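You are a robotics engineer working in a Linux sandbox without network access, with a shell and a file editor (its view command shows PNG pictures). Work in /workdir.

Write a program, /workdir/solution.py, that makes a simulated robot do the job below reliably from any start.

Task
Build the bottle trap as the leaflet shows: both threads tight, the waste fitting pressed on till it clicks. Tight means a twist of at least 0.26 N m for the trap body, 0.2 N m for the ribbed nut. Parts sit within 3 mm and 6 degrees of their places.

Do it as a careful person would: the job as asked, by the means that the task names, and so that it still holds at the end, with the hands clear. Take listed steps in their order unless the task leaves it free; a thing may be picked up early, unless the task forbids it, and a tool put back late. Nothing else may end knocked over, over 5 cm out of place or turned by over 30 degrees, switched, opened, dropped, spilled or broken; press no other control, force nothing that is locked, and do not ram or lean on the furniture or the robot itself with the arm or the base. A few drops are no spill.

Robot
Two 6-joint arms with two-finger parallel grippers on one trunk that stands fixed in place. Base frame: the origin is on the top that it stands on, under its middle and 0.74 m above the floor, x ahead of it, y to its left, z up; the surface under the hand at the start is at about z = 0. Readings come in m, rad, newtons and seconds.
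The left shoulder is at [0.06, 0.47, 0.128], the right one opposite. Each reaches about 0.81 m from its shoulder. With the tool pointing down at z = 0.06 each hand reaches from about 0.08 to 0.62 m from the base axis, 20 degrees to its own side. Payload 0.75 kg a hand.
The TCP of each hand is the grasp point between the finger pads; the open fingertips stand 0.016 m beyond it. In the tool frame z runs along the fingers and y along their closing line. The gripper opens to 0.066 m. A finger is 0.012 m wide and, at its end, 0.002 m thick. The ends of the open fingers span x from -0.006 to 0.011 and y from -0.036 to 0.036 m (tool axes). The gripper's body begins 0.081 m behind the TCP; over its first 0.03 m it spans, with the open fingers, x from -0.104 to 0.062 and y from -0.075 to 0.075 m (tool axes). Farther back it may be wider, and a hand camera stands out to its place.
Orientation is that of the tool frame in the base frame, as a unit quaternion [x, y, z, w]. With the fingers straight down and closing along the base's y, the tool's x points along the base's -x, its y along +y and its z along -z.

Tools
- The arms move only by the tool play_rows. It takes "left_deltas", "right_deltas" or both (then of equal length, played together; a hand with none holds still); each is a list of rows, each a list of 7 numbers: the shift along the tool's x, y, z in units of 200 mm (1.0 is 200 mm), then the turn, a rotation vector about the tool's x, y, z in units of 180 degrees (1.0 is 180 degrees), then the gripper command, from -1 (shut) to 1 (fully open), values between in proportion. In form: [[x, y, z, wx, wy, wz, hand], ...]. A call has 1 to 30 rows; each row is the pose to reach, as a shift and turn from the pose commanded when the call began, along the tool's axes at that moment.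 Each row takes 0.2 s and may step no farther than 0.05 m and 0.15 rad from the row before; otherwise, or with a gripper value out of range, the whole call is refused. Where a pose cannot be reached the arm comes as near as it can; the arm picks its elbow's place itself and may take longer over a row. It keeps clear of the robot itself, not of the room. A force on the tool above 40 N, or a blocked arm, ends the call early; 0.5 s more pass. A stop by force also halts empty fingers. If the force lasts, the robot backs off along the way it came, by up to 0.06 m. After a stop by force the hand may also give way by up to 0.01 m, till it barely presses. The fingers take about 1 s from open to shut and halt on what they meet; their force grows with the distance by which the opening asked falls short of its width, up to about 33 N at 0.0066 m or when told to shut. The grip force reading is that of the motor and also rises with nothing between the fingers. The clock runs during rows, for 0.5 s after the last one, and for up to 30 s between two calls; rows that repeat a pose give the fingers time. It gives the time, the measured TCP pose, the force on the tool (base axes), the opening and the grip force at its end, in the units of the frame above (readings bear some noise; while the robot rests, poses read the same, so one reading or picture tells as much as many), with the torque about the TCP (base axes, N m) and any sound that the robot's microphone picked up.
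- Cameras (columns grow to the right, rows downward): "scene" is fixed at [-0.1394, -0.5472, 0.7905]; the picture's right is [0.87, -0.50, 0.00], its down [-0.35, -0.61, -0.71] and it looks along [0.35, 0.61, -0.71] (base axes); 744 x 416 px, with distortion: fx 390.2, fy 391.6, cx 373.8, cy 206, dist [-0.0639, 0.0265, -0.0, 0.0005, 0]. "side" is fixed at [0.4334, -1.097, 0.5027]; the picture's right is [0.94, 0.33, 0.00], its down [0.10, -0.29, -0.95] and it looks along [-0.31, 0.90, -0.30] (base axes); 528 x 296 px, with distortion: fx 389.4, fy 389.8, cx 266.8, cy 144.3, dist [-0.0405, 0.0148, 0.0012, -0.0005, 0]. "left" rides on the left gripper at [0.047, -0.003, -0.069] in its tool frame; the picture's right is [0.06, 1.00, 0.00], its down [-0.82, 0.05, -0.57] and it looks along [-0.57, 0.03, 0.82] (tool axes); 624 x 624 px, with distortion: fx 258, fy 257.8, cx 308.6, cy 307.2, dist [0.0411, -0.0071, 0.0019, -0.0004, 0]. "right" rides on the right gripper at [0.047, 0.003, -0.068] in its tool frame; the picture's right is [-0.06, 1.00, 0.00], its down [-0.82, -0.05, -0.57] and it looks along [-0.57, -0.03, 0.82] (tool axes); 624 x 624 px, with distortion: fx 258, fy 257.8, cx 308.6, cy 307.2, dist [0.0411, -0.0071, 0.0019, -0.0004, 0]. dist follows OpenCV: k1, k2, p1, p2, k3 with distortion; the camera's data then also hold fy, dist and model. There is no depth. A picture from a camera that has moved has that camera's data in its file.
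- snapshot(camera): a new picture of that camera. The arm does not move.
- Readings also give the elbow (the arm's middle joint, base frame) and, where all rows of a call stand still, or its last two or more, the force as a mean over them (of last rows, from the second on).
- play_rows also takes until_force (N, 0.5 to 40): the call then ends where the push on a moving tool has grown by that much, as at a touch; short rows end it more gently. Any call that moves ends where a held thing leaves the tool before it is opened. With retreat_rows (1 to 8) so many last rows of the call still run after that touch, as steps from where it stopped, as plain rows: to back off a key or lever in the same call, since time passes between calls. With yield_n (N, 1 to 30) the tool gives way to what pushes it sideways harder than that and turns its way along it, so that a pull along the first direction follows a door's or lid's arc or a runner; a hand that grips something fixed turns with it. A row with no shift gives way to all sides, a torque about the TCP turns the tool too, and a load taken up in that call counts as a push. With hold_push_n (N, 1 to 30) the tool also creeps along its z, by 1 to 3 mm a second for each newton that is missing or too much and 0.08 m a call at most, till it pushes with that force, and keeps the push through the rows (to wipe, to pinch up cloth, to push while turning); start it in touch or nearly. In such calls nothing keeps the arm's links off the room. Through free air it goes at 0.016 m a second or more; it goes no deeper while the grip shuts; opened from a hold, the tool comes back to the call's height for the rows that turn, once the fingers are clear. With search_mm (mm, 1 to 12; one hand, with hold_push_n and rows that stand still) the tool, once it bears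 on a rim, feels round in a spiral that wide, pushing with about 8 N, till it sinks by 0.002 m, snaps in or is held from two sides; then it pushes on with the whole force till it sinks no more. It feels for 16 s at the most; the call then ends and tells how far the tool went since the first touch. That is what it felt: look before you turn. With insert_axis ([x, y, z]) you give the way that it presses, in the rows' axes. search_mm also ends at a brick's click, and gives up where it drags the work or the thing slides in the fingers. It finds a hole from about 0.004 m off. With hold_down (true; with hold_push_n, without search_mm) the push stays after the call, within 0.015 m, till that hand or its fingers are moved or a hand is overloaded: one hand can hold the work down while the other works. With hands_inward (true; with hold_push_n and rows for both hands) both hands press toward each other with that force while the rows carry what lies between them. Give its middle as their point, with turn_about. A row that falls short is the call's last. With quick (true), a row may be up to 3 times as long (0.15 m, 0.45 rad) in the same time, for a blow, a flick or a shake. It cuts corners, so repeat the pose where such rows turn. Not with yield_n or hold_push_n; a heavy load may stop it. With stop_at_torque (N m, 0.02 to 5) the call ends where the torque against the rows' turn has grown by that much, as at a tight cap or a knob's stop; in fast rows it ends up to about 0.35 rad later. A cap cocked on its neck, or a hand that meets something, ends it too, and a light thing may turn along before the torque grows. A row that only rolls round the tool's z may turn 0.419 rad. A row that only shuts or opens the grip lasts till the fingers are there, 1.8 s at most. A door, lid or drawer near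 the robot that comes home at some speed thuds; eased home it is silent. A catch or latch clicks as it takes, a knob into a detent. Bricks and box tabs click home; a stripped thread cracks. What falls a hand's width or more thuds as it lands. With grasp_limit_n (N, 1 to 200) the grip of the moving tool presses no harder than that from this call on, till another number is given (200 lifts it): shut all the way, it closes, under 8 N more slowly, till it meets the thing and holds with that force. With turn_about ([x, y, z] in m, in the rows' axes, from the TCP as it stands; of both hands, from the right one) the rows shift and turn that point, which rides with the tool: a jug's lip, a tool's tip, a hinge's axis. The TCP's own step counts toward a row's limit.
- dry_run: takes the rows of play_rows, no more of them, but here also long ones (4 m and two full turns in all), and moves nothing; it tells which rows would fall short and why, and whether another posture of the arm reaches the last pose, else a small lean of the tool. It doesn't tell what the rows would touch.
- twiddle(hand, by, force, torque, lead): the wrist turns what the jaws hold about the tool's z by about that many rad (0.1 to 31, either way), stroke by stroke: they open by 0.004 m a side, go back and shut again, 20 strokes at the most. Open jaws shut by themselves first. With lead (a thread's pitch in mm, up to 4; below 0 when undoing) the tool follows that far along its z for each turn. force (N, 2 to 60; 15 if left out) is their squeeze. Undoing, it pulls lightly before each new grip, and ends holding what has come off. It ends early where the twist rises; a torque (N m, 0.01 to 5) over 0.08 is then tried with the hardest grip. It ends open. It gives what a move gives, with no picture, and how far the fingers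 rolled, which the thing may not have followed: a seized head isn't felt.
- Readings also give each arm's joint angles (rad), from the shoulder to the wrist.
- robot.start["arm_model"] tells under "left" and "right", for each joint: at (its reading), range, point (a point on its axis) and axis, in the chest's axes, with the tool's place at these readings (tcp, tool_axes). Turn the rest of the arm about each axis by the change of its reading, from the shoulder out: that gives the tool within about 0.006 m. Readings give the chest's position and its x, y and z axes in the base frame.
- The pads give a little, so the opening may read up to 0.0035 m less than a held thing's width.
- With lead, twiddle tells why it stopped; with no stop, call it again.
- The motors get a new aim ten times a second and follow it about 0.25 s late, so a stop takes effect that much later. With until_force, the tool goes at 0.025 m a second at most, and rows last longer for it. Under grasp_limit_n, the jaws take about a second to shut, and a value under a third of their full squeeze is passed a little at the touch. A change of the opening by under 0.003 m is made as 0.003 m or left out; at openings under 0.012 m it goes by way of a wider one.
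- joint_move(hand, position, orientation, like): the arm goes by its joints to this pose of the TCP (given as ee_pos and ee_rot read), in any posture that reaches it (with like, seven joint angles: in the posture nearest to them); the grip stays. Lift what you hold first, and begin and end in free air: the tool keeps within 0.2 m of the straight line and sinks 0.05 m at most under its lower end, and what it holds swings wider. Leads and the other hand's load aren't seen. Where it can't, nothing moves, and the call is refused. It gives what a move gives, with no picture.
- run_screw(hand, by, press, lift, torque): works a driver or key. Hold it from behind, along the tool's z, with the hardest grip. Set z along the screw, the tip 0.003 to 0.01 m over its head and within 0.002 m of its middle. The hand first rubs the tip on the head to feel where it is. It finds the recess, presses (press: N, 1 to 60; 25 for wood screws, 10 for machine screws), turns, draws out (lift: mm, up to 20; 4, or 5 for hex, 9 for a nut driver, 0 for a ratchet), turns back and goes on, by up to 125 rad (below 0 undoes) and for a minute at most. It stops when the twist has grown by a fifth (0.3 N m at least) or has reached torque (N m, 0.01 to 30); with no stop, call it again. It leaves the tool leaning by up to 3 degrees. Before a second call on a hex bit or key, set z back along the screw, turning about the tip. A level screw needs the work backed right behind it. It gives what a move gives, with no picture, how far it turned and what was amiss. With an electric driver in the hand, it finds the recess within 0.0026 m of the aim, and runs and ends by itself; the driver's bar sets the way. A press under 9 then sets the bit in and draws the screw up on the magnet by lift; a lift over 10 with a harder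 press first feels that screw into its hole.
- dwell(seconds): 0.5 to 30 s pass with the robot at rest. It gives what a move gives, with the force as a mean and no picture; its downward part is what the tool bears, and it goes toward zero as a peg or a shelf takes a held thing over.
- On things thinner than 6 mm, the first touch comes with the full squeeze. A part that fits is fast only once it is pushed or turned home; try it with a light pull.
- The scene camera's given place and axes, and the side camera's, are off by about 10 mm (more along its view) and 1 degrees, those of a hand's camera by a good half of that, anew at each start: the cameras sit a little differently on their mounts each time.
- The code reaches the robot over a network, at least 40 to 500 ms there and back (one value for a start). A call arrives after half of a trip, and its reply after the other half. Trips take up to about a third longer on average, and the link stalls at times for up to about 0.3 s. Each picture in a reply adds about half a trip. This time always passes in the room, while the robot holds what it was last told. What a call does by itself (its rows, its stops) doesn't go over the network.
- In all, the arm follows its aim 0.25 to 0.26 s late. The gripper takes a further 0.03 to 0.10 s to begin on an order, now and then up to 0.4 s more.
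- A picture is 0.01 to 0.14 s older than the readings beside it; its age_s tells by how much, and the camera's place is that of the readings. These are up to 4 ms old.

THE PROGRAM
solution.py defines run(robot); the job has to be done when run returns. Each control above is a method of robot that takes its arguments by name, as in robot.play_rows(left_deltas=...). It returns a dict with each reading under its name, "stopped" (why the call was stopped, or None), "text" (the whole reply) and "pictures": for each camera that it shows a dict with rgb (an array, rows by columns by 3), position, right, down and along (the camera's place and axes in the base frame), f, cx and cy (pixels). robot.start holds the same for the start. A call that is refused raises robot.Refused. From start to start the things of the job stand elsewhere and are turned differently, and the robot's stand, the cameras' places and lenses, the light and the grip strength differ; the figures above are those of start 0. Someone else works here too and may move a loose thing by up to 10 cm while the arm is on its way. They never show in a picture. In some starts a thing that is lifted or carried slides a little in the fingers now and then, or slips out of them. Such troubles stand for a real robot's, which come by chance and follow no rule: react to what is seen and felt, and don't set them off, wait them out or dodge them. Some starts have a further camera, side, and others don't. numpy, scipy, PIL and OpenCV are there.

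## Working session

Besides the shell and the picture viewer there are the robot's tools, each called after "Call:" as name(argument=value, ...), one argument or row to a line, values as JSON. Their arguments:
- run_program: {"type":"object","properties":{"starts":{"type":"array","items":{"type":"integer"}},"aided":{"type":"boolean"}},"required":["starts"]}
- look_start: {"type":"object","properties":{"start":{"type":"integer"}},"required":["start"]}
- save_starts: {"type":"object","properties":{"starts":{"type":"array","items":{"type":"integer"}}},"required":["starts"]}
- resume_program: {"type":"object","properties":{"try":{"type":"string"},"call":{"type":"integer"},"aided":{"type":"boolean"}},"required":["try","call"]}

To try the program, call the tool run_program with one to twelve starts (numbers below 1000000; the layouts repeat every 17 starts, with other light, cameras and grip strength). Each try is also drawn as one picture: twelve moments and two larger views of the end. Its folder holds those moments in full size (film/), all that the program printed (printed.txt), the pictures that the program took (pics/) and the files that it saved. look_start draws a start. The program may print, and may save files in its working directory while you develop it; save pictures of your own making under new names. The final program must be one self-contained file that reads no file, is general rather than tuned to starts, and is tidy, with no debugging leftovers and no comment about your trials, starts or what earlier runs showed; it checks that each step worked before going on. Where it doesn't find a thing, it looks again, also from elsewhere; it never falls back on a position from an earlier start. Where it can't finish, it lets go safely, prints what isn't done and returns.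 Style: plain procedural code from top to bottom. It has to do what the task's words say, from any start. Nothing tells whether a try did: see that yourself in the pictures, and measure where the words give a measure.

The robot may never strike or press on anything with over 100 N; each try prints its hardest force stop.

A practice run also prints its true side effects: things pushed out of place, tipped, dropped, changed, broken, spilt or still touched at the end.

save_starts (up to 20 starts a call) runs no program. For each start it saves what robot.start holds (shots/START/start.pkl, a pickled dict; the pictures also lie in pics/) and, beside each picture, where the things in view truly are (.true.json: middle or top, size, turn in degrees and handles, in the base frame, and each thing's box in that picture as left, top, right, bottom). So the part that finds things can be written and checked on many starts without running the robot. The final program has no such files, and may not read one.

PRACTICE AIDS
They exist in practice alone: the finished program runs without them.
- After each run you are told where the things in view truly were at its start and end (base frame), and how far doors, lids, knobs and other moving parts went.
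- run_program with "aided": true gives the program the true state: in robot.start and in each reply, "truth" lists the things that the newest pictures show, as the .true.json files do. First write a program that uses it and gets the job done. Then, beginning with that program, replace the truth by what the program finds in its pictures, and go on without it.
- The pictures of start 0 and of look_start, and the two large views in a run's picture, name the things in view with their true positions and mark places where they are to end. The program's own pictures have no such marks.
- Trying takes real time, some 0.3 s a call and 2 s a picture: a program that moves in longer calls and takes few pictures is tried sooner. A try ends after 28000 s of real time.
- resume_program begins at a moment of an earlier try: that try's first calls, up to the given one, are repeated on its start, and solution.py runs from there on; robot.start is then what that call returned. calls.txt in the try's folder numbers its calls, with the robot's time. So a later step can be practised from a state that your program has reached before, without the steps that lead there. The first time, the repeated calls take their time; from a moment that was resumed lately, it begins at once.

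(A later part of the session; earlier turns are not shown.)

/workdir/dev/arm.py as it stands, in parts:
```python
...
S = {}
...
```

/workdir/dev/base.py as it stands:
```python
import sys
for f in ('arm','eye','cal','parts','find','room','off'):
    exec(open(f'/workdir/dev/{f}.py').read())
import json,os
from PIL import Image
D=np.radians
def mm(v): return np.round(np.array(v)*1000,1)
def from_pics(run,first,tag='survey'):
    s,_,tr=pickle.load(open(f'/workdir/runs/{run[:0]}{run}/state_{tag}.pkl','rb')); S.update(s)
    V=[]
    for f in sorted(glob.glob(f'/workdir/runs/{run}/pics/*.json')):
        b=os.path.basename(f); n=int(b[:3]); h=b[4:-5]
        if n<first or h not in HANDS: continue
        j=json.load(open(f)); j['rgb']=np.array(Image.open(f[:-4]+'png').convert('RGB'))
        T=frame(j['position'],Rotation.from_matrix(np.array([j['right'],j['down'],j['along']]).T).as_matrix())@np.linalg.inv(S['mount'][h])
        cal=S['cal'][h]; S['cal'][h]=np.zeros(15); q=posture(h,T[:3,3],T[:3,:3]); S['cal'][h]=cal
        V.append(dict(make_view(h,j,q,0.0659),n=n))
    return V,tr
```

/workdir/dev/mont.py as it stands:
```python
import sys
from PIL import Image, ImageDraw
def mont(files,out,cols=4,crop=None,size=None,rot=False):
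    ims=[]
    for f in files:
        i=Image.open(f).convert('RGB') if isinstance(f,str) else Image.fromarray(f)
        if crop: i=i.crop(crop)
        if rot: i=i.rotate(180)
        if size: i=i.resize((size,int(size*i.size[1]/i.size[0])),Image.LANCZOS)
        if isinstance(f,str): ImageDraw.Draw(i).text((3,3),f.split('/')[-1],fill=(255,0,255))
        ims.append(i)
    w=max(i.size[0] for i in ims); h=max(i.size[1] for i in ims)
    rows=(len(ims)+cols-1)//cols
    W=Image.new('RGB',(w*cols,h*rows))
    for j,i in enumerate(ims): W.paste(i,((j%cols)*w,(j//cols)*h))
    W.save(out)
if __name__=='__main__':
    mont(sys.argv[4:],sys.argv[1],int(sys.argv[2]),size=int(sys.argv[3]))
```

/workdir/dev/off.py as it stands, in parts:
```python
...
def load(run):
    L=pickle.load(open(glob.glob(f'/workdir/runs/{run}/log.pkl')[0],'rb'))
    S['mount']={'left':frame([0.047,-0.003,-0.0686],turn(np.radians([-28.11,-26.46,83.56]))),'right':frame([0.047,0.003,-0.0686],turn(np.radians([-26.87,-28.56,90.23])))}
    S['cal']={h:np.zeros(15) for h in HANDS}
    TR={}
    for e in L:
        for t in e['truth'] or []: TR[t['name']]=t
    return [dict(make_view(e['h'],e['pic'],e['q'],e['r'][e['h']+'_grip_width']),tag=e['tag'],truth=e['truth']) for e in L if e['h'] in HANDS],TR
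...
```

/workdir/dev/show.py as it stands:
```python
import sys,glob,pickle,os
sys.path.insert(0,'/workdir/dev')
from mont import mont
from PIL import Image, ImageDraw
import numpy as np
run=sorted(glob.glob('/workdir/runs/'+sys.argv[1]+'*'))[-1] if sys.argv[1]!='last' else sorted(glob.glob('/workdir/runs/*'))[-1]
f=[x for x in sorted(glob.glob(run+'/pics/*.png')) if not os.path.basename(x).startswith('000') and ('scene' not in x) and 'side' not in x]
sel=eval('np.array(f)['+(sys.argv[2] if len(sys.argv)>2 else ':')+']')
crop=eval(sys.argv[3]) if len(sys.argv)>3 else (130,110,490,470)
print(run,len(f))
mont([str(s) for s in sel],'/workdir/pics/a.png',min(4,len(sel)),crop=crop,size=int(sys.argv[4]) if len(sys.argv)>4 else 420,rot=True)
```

```bash
cd /workdir; sed -n '/CHECKPOINT 0/,/CHECKPOINT 6/p' runs/043_start1/printed.txt | grep -v "TRUTH cup\|near \[" | cut -c1-210; echo ======; grep -h "travel\|found\|CHECKPOINT 0" runs/043_start12/printed.txt | cut -c1-200; python3 dev/show.py 043_start12 "-8:" "(0,0,624,624)" 400
```

```text
CHECKPOINT 0 call 125 sim 250 09:55:15
   axes cup yaw -50 z [ 0.  0. -1.] merit 18.3
   sight cup [127.5  20.8   0.4] moved [-0.3  0.3  0.2] tilt [0. 0.] 0.67
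   sight cup [127.6  20.7   0.7] moved [ 0.1 -0.   0.2] tilt [0. 0.] 0.69
#134 268s shut left p [128.   21.1  35.7] z [-0.1  0. ] q5 0.91 F [-0.7, -1.1, 9.0] T [0.46, -0.04, 0.04] w 0.0533 g 32.9
   held cup [-0.4 -0.4 34.7] tilt [-0.2  0.3] moved [ 0.2 -0.4 -1.2] w 0.0533 0.65
   place [165.  -0.   0.] 0 25.0
   held cup [-0.4 -0.3 34.7] tilt [-0.   0.2] moved [-0.  0. -0.] w 0.0533 0.72
   sight cup [165.5   0.4   0.1] moved [ 0.1 -0.9  0.1] tilt [0. 0.] 0.7
CHECKPOINT 1 call 151 sim 299 09:56:00
   axes ring yaw -70 z [ 0.  0. -1.] merit 17.6
   sight ring [ 86.8 195.2  12.4] moved [-0.1  0.4 -0.1] tilt [0. 0.] 0.72
   sight ring [ 86.7 195.3  12.4] moved [-0.   0.2  0. ] tilt [0. 0.] 0.72
#162 318s shut left p [ 95.5 170.   29.3] z [ 0.3 -0. ] q5 1.26 F [1.3, -2.5, -0.1] T [0.24, 0.16, 0.01] w 0.0022 g 33.0
   held ring [  4.1 -26.2  16.7] tilt [0.2 0.6] moved [ 1.2  0.4 -0. ] w 0.0022 0.68
   held ring [  4.  -26.2  16.9] tilt [-0.2  0.7] moved [-0.  -0.   0.2] w 0.0022 0.73
   sight stack [165.3   0.5   0.3] moved [-0.2  0.2  0.2] tilt [0. 0.] 0.75
   TRUTH ring [0.167, 0.001, 0.053] yaw -1.0 tilt 1 [0.051, 0.056] 
   TRUTH tube [0.266, 0.191, 0.067] yaw 166.0 tilt 0 [0.004, 0.129] 
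   entered 0.6 0.6
   rests 0.6
#181 351s  left p [191.2   1.1  65.2] z [0.7 0.3] q5 0.09 F [3.6, -10.5, 1.5] T [0.36, 0.12, -0.01] w 0.0022 g 32.9
   sight stack [165.4   0.5   0.4] moved [ 0.1 -0.   0.1] tilt [0. 0.] 0.75
   gauge ring [165.5   0.5  35.8] moved [ 0.  -0.  -0.6] 0.8
   TRUTH ring [0.168, 0.002, 0.038] yaw -3.0 tilt 0 [0.036, 0.04] 
CHECKPOINT 2 call 189 sim 363 09:57:12
   axes body yaw 0 z [ 0.  0. -1.] merit 20.0
   sight body [169.3 257.1   4.1] moved [-0.   0.1  0.3] tilt [0.3 0.1] 0.66
   sight body [169.3 257.    4.2] moved [-0.  -0.1  0.1] tilt [0.3 0.1] 0.67
#198 378s shut left p [169.6 257.6  84.4] z [-0.   0.2] q5 0.04 F [-3.6, 1.2, 5.3] T [-0.02, -0.11, -0.01] w 0.0367 g 32.3
   held body [-0.7 -0.7 80.1] tilt [0.4 0.5] moved [-0.6 -0.1 -0.8] w 0.0367 0.67
   held body [-0.8 -0.6 80.2] tilt [0.4 0.4] moved [-0.  0.  0.] w 0.0367 0.6
   sight stack [165.4   0.1   0.3] moved [-0.  -0.4 -0.1] tilt [0. 0.] 0.8
   TRUTH body [0.167, -0.012, 0.091] yaw -90.0 tilt 0 [0.052, 0.13] 
   TRUTH tube [0.266, 0.191, 0.067] yaw 166.0 tilt 0 [0.004, 0.129] 
   entered 0.3 0.3
   rests 0.3
#213 404s  left p [164.7  -0.3 126.8] z [0.1 0.7] q5 0.03 F [0.7, -1.1, 0.0] T [0.16, -0.07, 0.0] w 0.0367 g 32.7
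#214 406s pressed left p [164.9   1.  126.3] z [0.1 1.2] q5 0.03 F [-1.6, 9.2, 15.0] T [-0.17, 0.01, -0.02] w 0.0367 g 32.6
#215 409s rolled left p [165.4   0.3 124.2] z [0.1 1.2] q5 2.85 F [2.8, -11.0, 23.5] T [0.53, -0.03, 0.03] w 0.0367 g 33.2
   sunk 2.1 2.82
   TRUTH body [0.163, 0.015, 0.084] yaw 108.0 tilt 0 [0.045, 0.123] 
   gauge body [165.6   0.   44.6] moved [ 0.2 -0.1 -1.7] 0.61
#223 425s pressed left p [165.5  -0.4 125.2] z [0.1 0.9] q5 -2.85 F [-3.1, 10.9, 13.8] T [-0.45, -0.33, 0.01] w 0.0371 g 33.0
#224 430s rolled left p [166.   -0.2 121.6] z [0.2 1.3] q5 2.84 F [-1.2, 6.3, 13.5] T [-0.63, -0.21, 0.06] w 0.0371 g 32.9
   sunk 3.5 5.7
   TRUTH body [0.158, 0.01, 0.081] yaw 140.0 tilt 1 [0.042, 0.121] 
   gauge body [166.3   0.6  41.7] moved [ 0.8  0.6 -2.9] 0.6
   side [164.8  -2.3  68.8] moved [-1.4 -1.6  0.6] tilt [0.1 0.1] 0.7 room 15.0
   side miss [-1.7 -0.6 -0.6]
#242 473s steady right p [164.7  -1.4  85.1] z [28.5 49.3] q5 -0.22 F [0.8, -0.6, -0.2] T [0.07, -0.1, 0.05] w 0.0529 g 33.3
8.81:0.09/191.7 9.11:0.07/191.8 9.41:0.04/191.9 9.71:0.06/192.0 10.01:0.07/191.9 10.31:0.07/192.1 10.61:0.08/192.0 10.91:0.03/192.1 11.21:0.08/192.1 11.50:0.06/192.1 11.56:0.11/192.2 11.62:0.07/192.3 11.68:0.05
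   TRUTH body [0.166, -0.012, 0.151] yaw -96.0 tilt 1 [0.111, 0.191] 
   held stack [ -2.7  -0.3 120.6] tilt [1.1 0.2] moved [-6.  -0.1 -0.2] w 0.0371 0.57
   place [165.  -0.   0.] 0 25.0
   held stack [ -2.6  -0.3 120.8] tilt [1.  0.1] moved [0.1 0.1 0.2] w 0.0371 0.58
   sight stack [165.5  -0.9   0. ] moved [0.8 0.2 0. ] tilt [0. 0.] 0.61
   gauge body [165.5  -0.9  40. ] moved [0. 0. 0.] 0.57
   TRUTH body [0.171, -0.012, 0.079] yaw -75.0 tilt 0 [0.04, 0.118] 
CHECKPOINT 3 call 299 sim 573 10:02:33
   axes tube yaw 0 z [ 0.  0. -1.] merit 20.0
   sight tube [265.7 188.4   3.5] moved [ 0.  -0.4 -0.3] tilt [0. 0.] 0.64
   sight tube [265.8 188.5   3.2] moved [ 0.1  0.2 -0.3] tilt [0. 0.] 0.68
#311 594s shut left p [265.8 187.9  98.1] z [-0.2 -0.2] q5 0.04 F [0.5, 0.0, -0.2] T [-0.07, -0.11, 0.03] w 0.0306 g 33.1
   held tube [ 0.5  0.5 94.4] tilt [-0.1 -0.4] moved [-0.1  0.1 -0.4] w 0.0306 0.68
   held tube [ 0.4  0.4 94.6] tilt [-0.1 -0.3] moved [-0.1 -0.1  0.2] w 0.0306 0.76
   sight stack [165.6  -1.2  -0. ] moved [ 0.1 -0.3 -0. ] tilt [0. 0.] 0.66
   TRUTH tube [0.167, 0.001, 0.184] yaw 142.0 tilt 0 [0.122, 0.247] 
   entered -2.2 58.8
   rests -1.1
#326 623s  left p [165.3  -1.5 142.4] z [-0.3 -0.1] q5 0.04 F [4.6, -23.7, 3.1] T [0.39, -0.01, 0.01] w 0.0306 g 33.2
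   sight stack [165.3  -1.1  -0.2] moved [-0.3  0.1 -0.2] tilt [0. 0.] 0.64
   gauge tube [165.5  -1.4  47. ] moved [ 0.1 -0.3 -1.1] 0.78
   TRUTH tube [0.167, 0.0, 0.111] yaw 142.0 tilt 0 [0.048, 0.173] 
CHECKPOINT 4 call 333 sim 634 10:03:20
   side [165.   -0.4   0.7] moved [-0.4  0.7  0.9] tilt [0.1 0. ] 0.75 room 15.0
   side miss [-0.9 -0.2 -1.6]
#341 656s steady left p [165.7  -1.8  85.7] z [ 12.3 -56. ] q5 0.03 F [0.2, 2.0, 0.1] T [-0.36, -0.09, -0.06] w 0.0518 g 32.7
   axes washer yaw -70 z [ 0.  0. -1.] merit 14.0
   sight washer [  67.4 -212.    12. ] moved [ 0.2 -0.6 -0.6] tilt [0. 0.] 0.74
   sight washer [  67.7 -212.    11.3] moved [ 0.3  0.  -0.7] tilt [0. 0.] 0.78
#351 671s shut right p [  67.5 -211.8   26.3] z [-0.   0.1] q5 1.23 F [0.6, -0.5, 6.8] T [-0.34, 0.05, 0.01] w 0.0382 g 0.8
   held washer [-0.7 -0.  16.4] tilt [2.1 0.3] moved [-0.8  0.   0.7] w 0.0382 0.8
   held washer [-0.8 -0.1 16.7] tilt [2.5 0.3] moved [-0.1 -0.   0.3] w 0.0382 0.67
   sight stack [164.3  -1.2  -0.2] moved [-1.1 -0.1 -0. ] tilt [-0.1  0.1] 0.55
   TRUTH washer [0.166, -0.001, 0.182] yaw -16.0 tilt 2 [0.178, 0.186] 
   TRUTH tube [0.166, 0.0, 0.111] yaw 142.0 tilt 0 [0.049, 0.174] 
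   entered -1.2 41.0
   rests -0.7
#369 705s  right p [163.5  -1.5 138.8] z [-0.5 -2.5] q5 -0.0 F [5.4, 24.7, 3.2] T [-0.37, -0.07, 0.0] w 0.0385 g 2.1
   sight stack [164.1  -1.1  -0.1] moved [-0.1  0.1  0.1] tilt [-0.3 -0.1] 0.72
   gauge washer [163.4  -1.5 119. ] moved [-0.2 -0.1 -1.6] 0.72
   TRUTH washer [0.166, -0.001, 0.125] yaw -18.0 tilt 0 [0.122, 0.128] 
CHECKPOINT 5 call 377 sim 718 10:05:28
   axes nut yaw -10 z [ 0.  0. -1.] merit 19.7
   sight nut [  98.1 -291.8    3.5] moved [ 0.2 -0.6 -0.5] tilt [0. 0.] 0.78
   sight nut [  98.1 -291.8    3.1] moved [-0.  -0.  -0.4] tilt [0. 0.] 0.73
#387 736s shut right p [  97.6 -291.3   23.1] z [-0.2  0.1] q5 0.17 F [0.0, 5.8, -0.5] T [-0.34, 0.02, 0.06] w 0.0475 g 33.0
   held nut [ 0.5 -0.1 19.8] tilt [0.3 0.4] moved [ 0.1 -0.1 -0.2] w 0.0475 0.74
   held nut [ 0.5 -0.1 19.8] tilt [0.6 0.6] moved [-0.  -0.  -0.1] w 0.0475 0.62
   sight stack [164.2  -0.9  -0.1] moved [ 0.1  0.1 -0. ] tilt [-0.2 -0.1] 0.57
   TRUTH nut [0.167, 0.0, 0.17] yaw -65.0 tilt 0 [0.157, 0.183] 
   TRUTH tube [0.166, 0.0, 0.111] yaw 142.0 tilt 0 [0.049, 0.174] 
   entered -4.1 29.9
   rests 0.5
#410 780s  right p [163.5  -0.8 132.2] z [-0.5 -0.4] q5 -0.01 F [5.9, 22.6, 2.4] T [-0.38, -0.06, 0.03] w 0.0475 g 32.9
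   gauge nut [163.7  -1.8 111.6] moved [-0.2 -0.7 -0.3] 0.67
0.30:0.04/131.3 0.60:0.09/131.0 0.90:0.09/130.9 1.20:0.10/130.7 1.50:0.08/130.6 1.80:0.05/130.4 2.10:0.08/130.4 2.40:0.04/130.2 2.70:0.07/130.0 3.00:0.07/130.0 3.30:0.10/129.8 3.60:0.08/129.7 3.90:0.06/129.6 4.
6.00:0.09/129.3 6.30:0.02/128.9 6.60:0.09/128.7 6.90:0.06/128.7 7.20:0.08/128.5 7.50:0.08/128.5 7.80:0.06/128.3 8.10:0.12/128.0 8.40:0.05/127.9 8.70:0.08/127.7 9.00:0.09/127.9 9.30:0.09/127.7 9.60:0.10/127.4 9.
11.50:0.10/126.0 11.56:0.10/126.0 11.62:0.09/126.0 11.68:0.12/126.0 11.74:0.08/125.6 11.80:0.09/125.6 11.86:0.10/125.5 11.92:0.09/125.6 11.98:0.10/125.5 12.04:0.08/125.5 12.10:0.09/125.5 12.16:0.17/125.5 12.22:
   sight stack [162.8   0.8  -0.2] moved [-1.4  1.7 -0. ] tilt [0.2 0.2] 0.56
   gauge nut [163.3   1.  105.4] moved [ 0.1 -0.1  0. ] 0.38
   TRUTH nut [0.166, 0.001, 0.119] yaw -66.0 tilt 1 [0.106, 0.133] 
CHECKPOINT 6 call 507 sim 947 10:15:00
======
  found ring [ 92.1 252.5  12.1] 1.0 0.81
  found washer [  30.9 -178.1   13.9] 1.0 0.81
  found nut [  29.5 -263.4    5.1] 1.0 0.79
  found cup [127.2  14.4   0.3] 1.0 0.6
  found tube [172.8 185.7   4.5] 1.0 0.75
  found fitting [ 114.7 -163.2    4.3] 1.0 0.81
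  found body [145.3 305.2  32.6] -0.0 0.73
  found strainer [ 149.7 -271.7    5.1] 1.0 0.71
CHECKPOINT 0 call 125 sim 259 09:55:21
/workdir/runs/043_start12 43
```

View /workdir/pics/a.png

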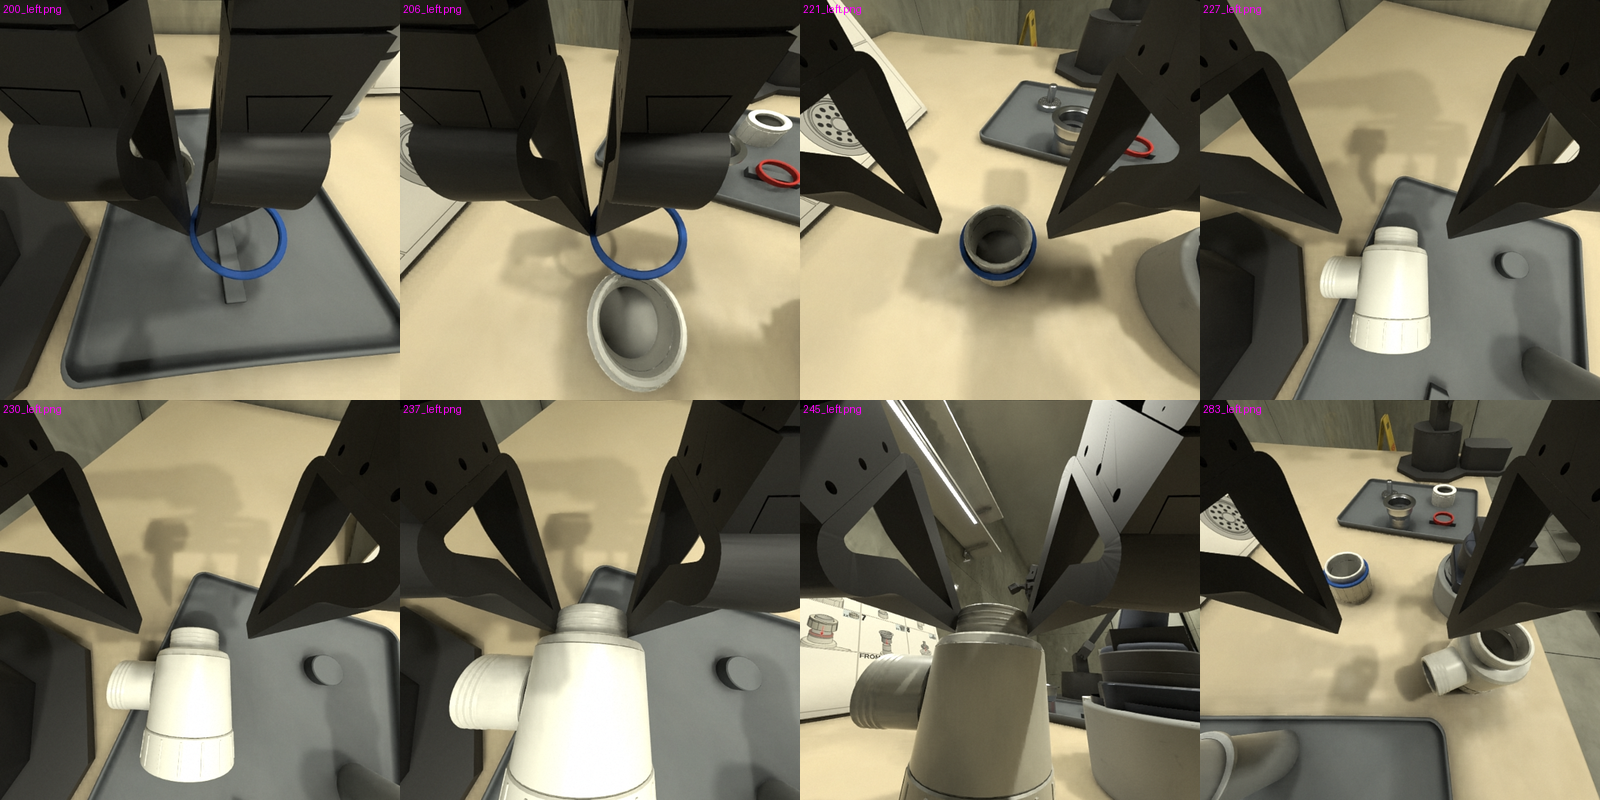

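```bash
cd /workdir; grep -h -m3 "fall short" runs/*/printed.txt | cut -c1-420 | head -5; ls runs/043_start12/film; sed -n 203,247p runs/043_start12/calls.txt | tr '\n' ';'; python3 - <<'EOF'
import pickle,sys
exec(open('/workdir/dev/base.py').read())
L,s=pickle.load(open('/workdir/runs/043_start1/log.pkl','rb')); S.update(s)
print([(v['n'],v['hand']) for v in L[30:]])
ims=[]
for v in L:
    if v['n'] in range(340,510) : ims.append(cv2.resize(np.rot90(v['rgb'],2)[110:510,112:512].copy(),(400,400)))
ims=ims[-12:]
while len(ims)%4: ims.append(ims[0]*0)
Image.fromarray(np.vstack([np.hstack(ims[i:i+4]) for i in range(0,len(ims),4)])).save('/workdir/pics/a.png')
EOF
```

```text
[ 0.12  -0.297  0.05 ] 160 {'stopped': None, 'text': 'right hand would fall short: row 1, 2, 3 (row 1: joint 6 at its end (1 is at the shoulder); short by 0.028 m and 0.332 rad; another posture of the arm reaches the last pose)', 'right hand would fall short': 'row 1, 2, 3 (row 1: joint 6 at its end (1 is at the shoulder); short by 0.028 m and 0.332 rad; another posture of the arm reaches the last pose)', 'truth': [{
[ 0.1  -0.35  0.05] 160 {'stopped': None, 'text': 'right hand would fall short: row 1, 2, 3 (row 1: joint 6 at its end (1 is at the shoulder); short by 0.023 m and 0.314 rad; no clear posture reaches the last pose from here; it does with the tool turned by [-0.524, -0.052, 0.0] rad about the base axes)', 'right hand would fall short': 'row 1, 2, 3 (row 1: joint 6 at its end (1 is at the shoulder); short by 0.023 m an
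[ 0.1  -0.35  0.05] 90 {'stopped': None, 'text': "right hand would fall short: row 2, 3 (row 2: the arm would meet the robot's body; short by 0.007 m and 0.0 rad; no clear posture reaches the last pose from here)", 'right hand would fall short': "row 2, 3 (row 2: the arm would meet the robot's body; short by 0.007 m and 0.0 rad; no clear posture reaches the last pose from here)", 'truth': [{'name': 'sediment cup', 'c
00_0s.png
01_22s.png
02_53s.png
03_70s.png
04_99s.png
05_130s.png
06_174s.png
07_230s.png
08_291s.png
09_342s.png
10_397s.png
11_467s.png
203 406.4 s play_rows;204 413.4 s play_rows;205 415.8 s play_rows;206 418.3 s play_rows;207 420.2 s dwell;208 420.5 s snapshot;209 423.0 s play_rows;210 425.0 s play_rows;211 427.6 s play_rows;212 429.5 s play_rows;213 430.0 s dry_run;214 430.4 s dry_run;215 430.7 s dry_run;216 431.1 s dry_run;217 431.5 s dry_run;218 431.9 s dry_run;219 432.3 s dry_run;220 432.7 s dry_run;221 433.0 s dry_run;222 433.4 s dry_run;223 433.8 s dry_run;224 434.2 s dry_run;225 434.6 s dry_run;226 435.0 s dry_run;227 435.4 s dry_run;228 435.8 s dry_run;229 436.2 s dry_run;230 436.5 s dry_run;231 436.9 s dry_run;232 437.3 s dry_run;233 437.8 s dry_run;234 438.2 s dry_run;235 438.7 s dry_run;236 439.2 s dry_run;237 439.6 s dry_run;238 441.7 s play_rows;239 448.7 s play_rows;240 450.2 s play_rows;241 450.7 s dry_run;242 456.1 s play_rows;243 457.6 s play_rows;244 459.4 s dwell;245 459.8 s snapshot;246 461.7 s play_rows;247 467.0 s play_rows;[(137, 'left'), (141, 'left'), (150, 'left'), (155, 'left'), (158, 'left'), (165, 'left'), (168, 'left'), (187, 'left'), (193, 'left'), (196, 'left'), (201, 'left'), (204, 'left'), (221, 'left'), (230, 'left'), (239, 'right'), (282, 'left'), (286, 'left'), (297, 'left'), (303, 'left'), (306, 'left'), (314, 'left'),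 (318, 'left'), (331, 'left'), (338, 'left'), (346, 'right'), (349, 'right'), (354, 'right'), (358, 'right'), (375, 'right'), (381, 'right'), (384, 'right'), (390, 'right'), (394, 'right'), (415, 'right'), (442, 'right'), (469, 'right'), (505, 'right'), (512, 'right'), (515, 'right'), (520, 'right'), (523, 'right'), (527, 'right'), (545, 'left'), (552, 'right'), (555, 'right'), (560, 'right'), (563, 'right'), (567, 'right')]
```

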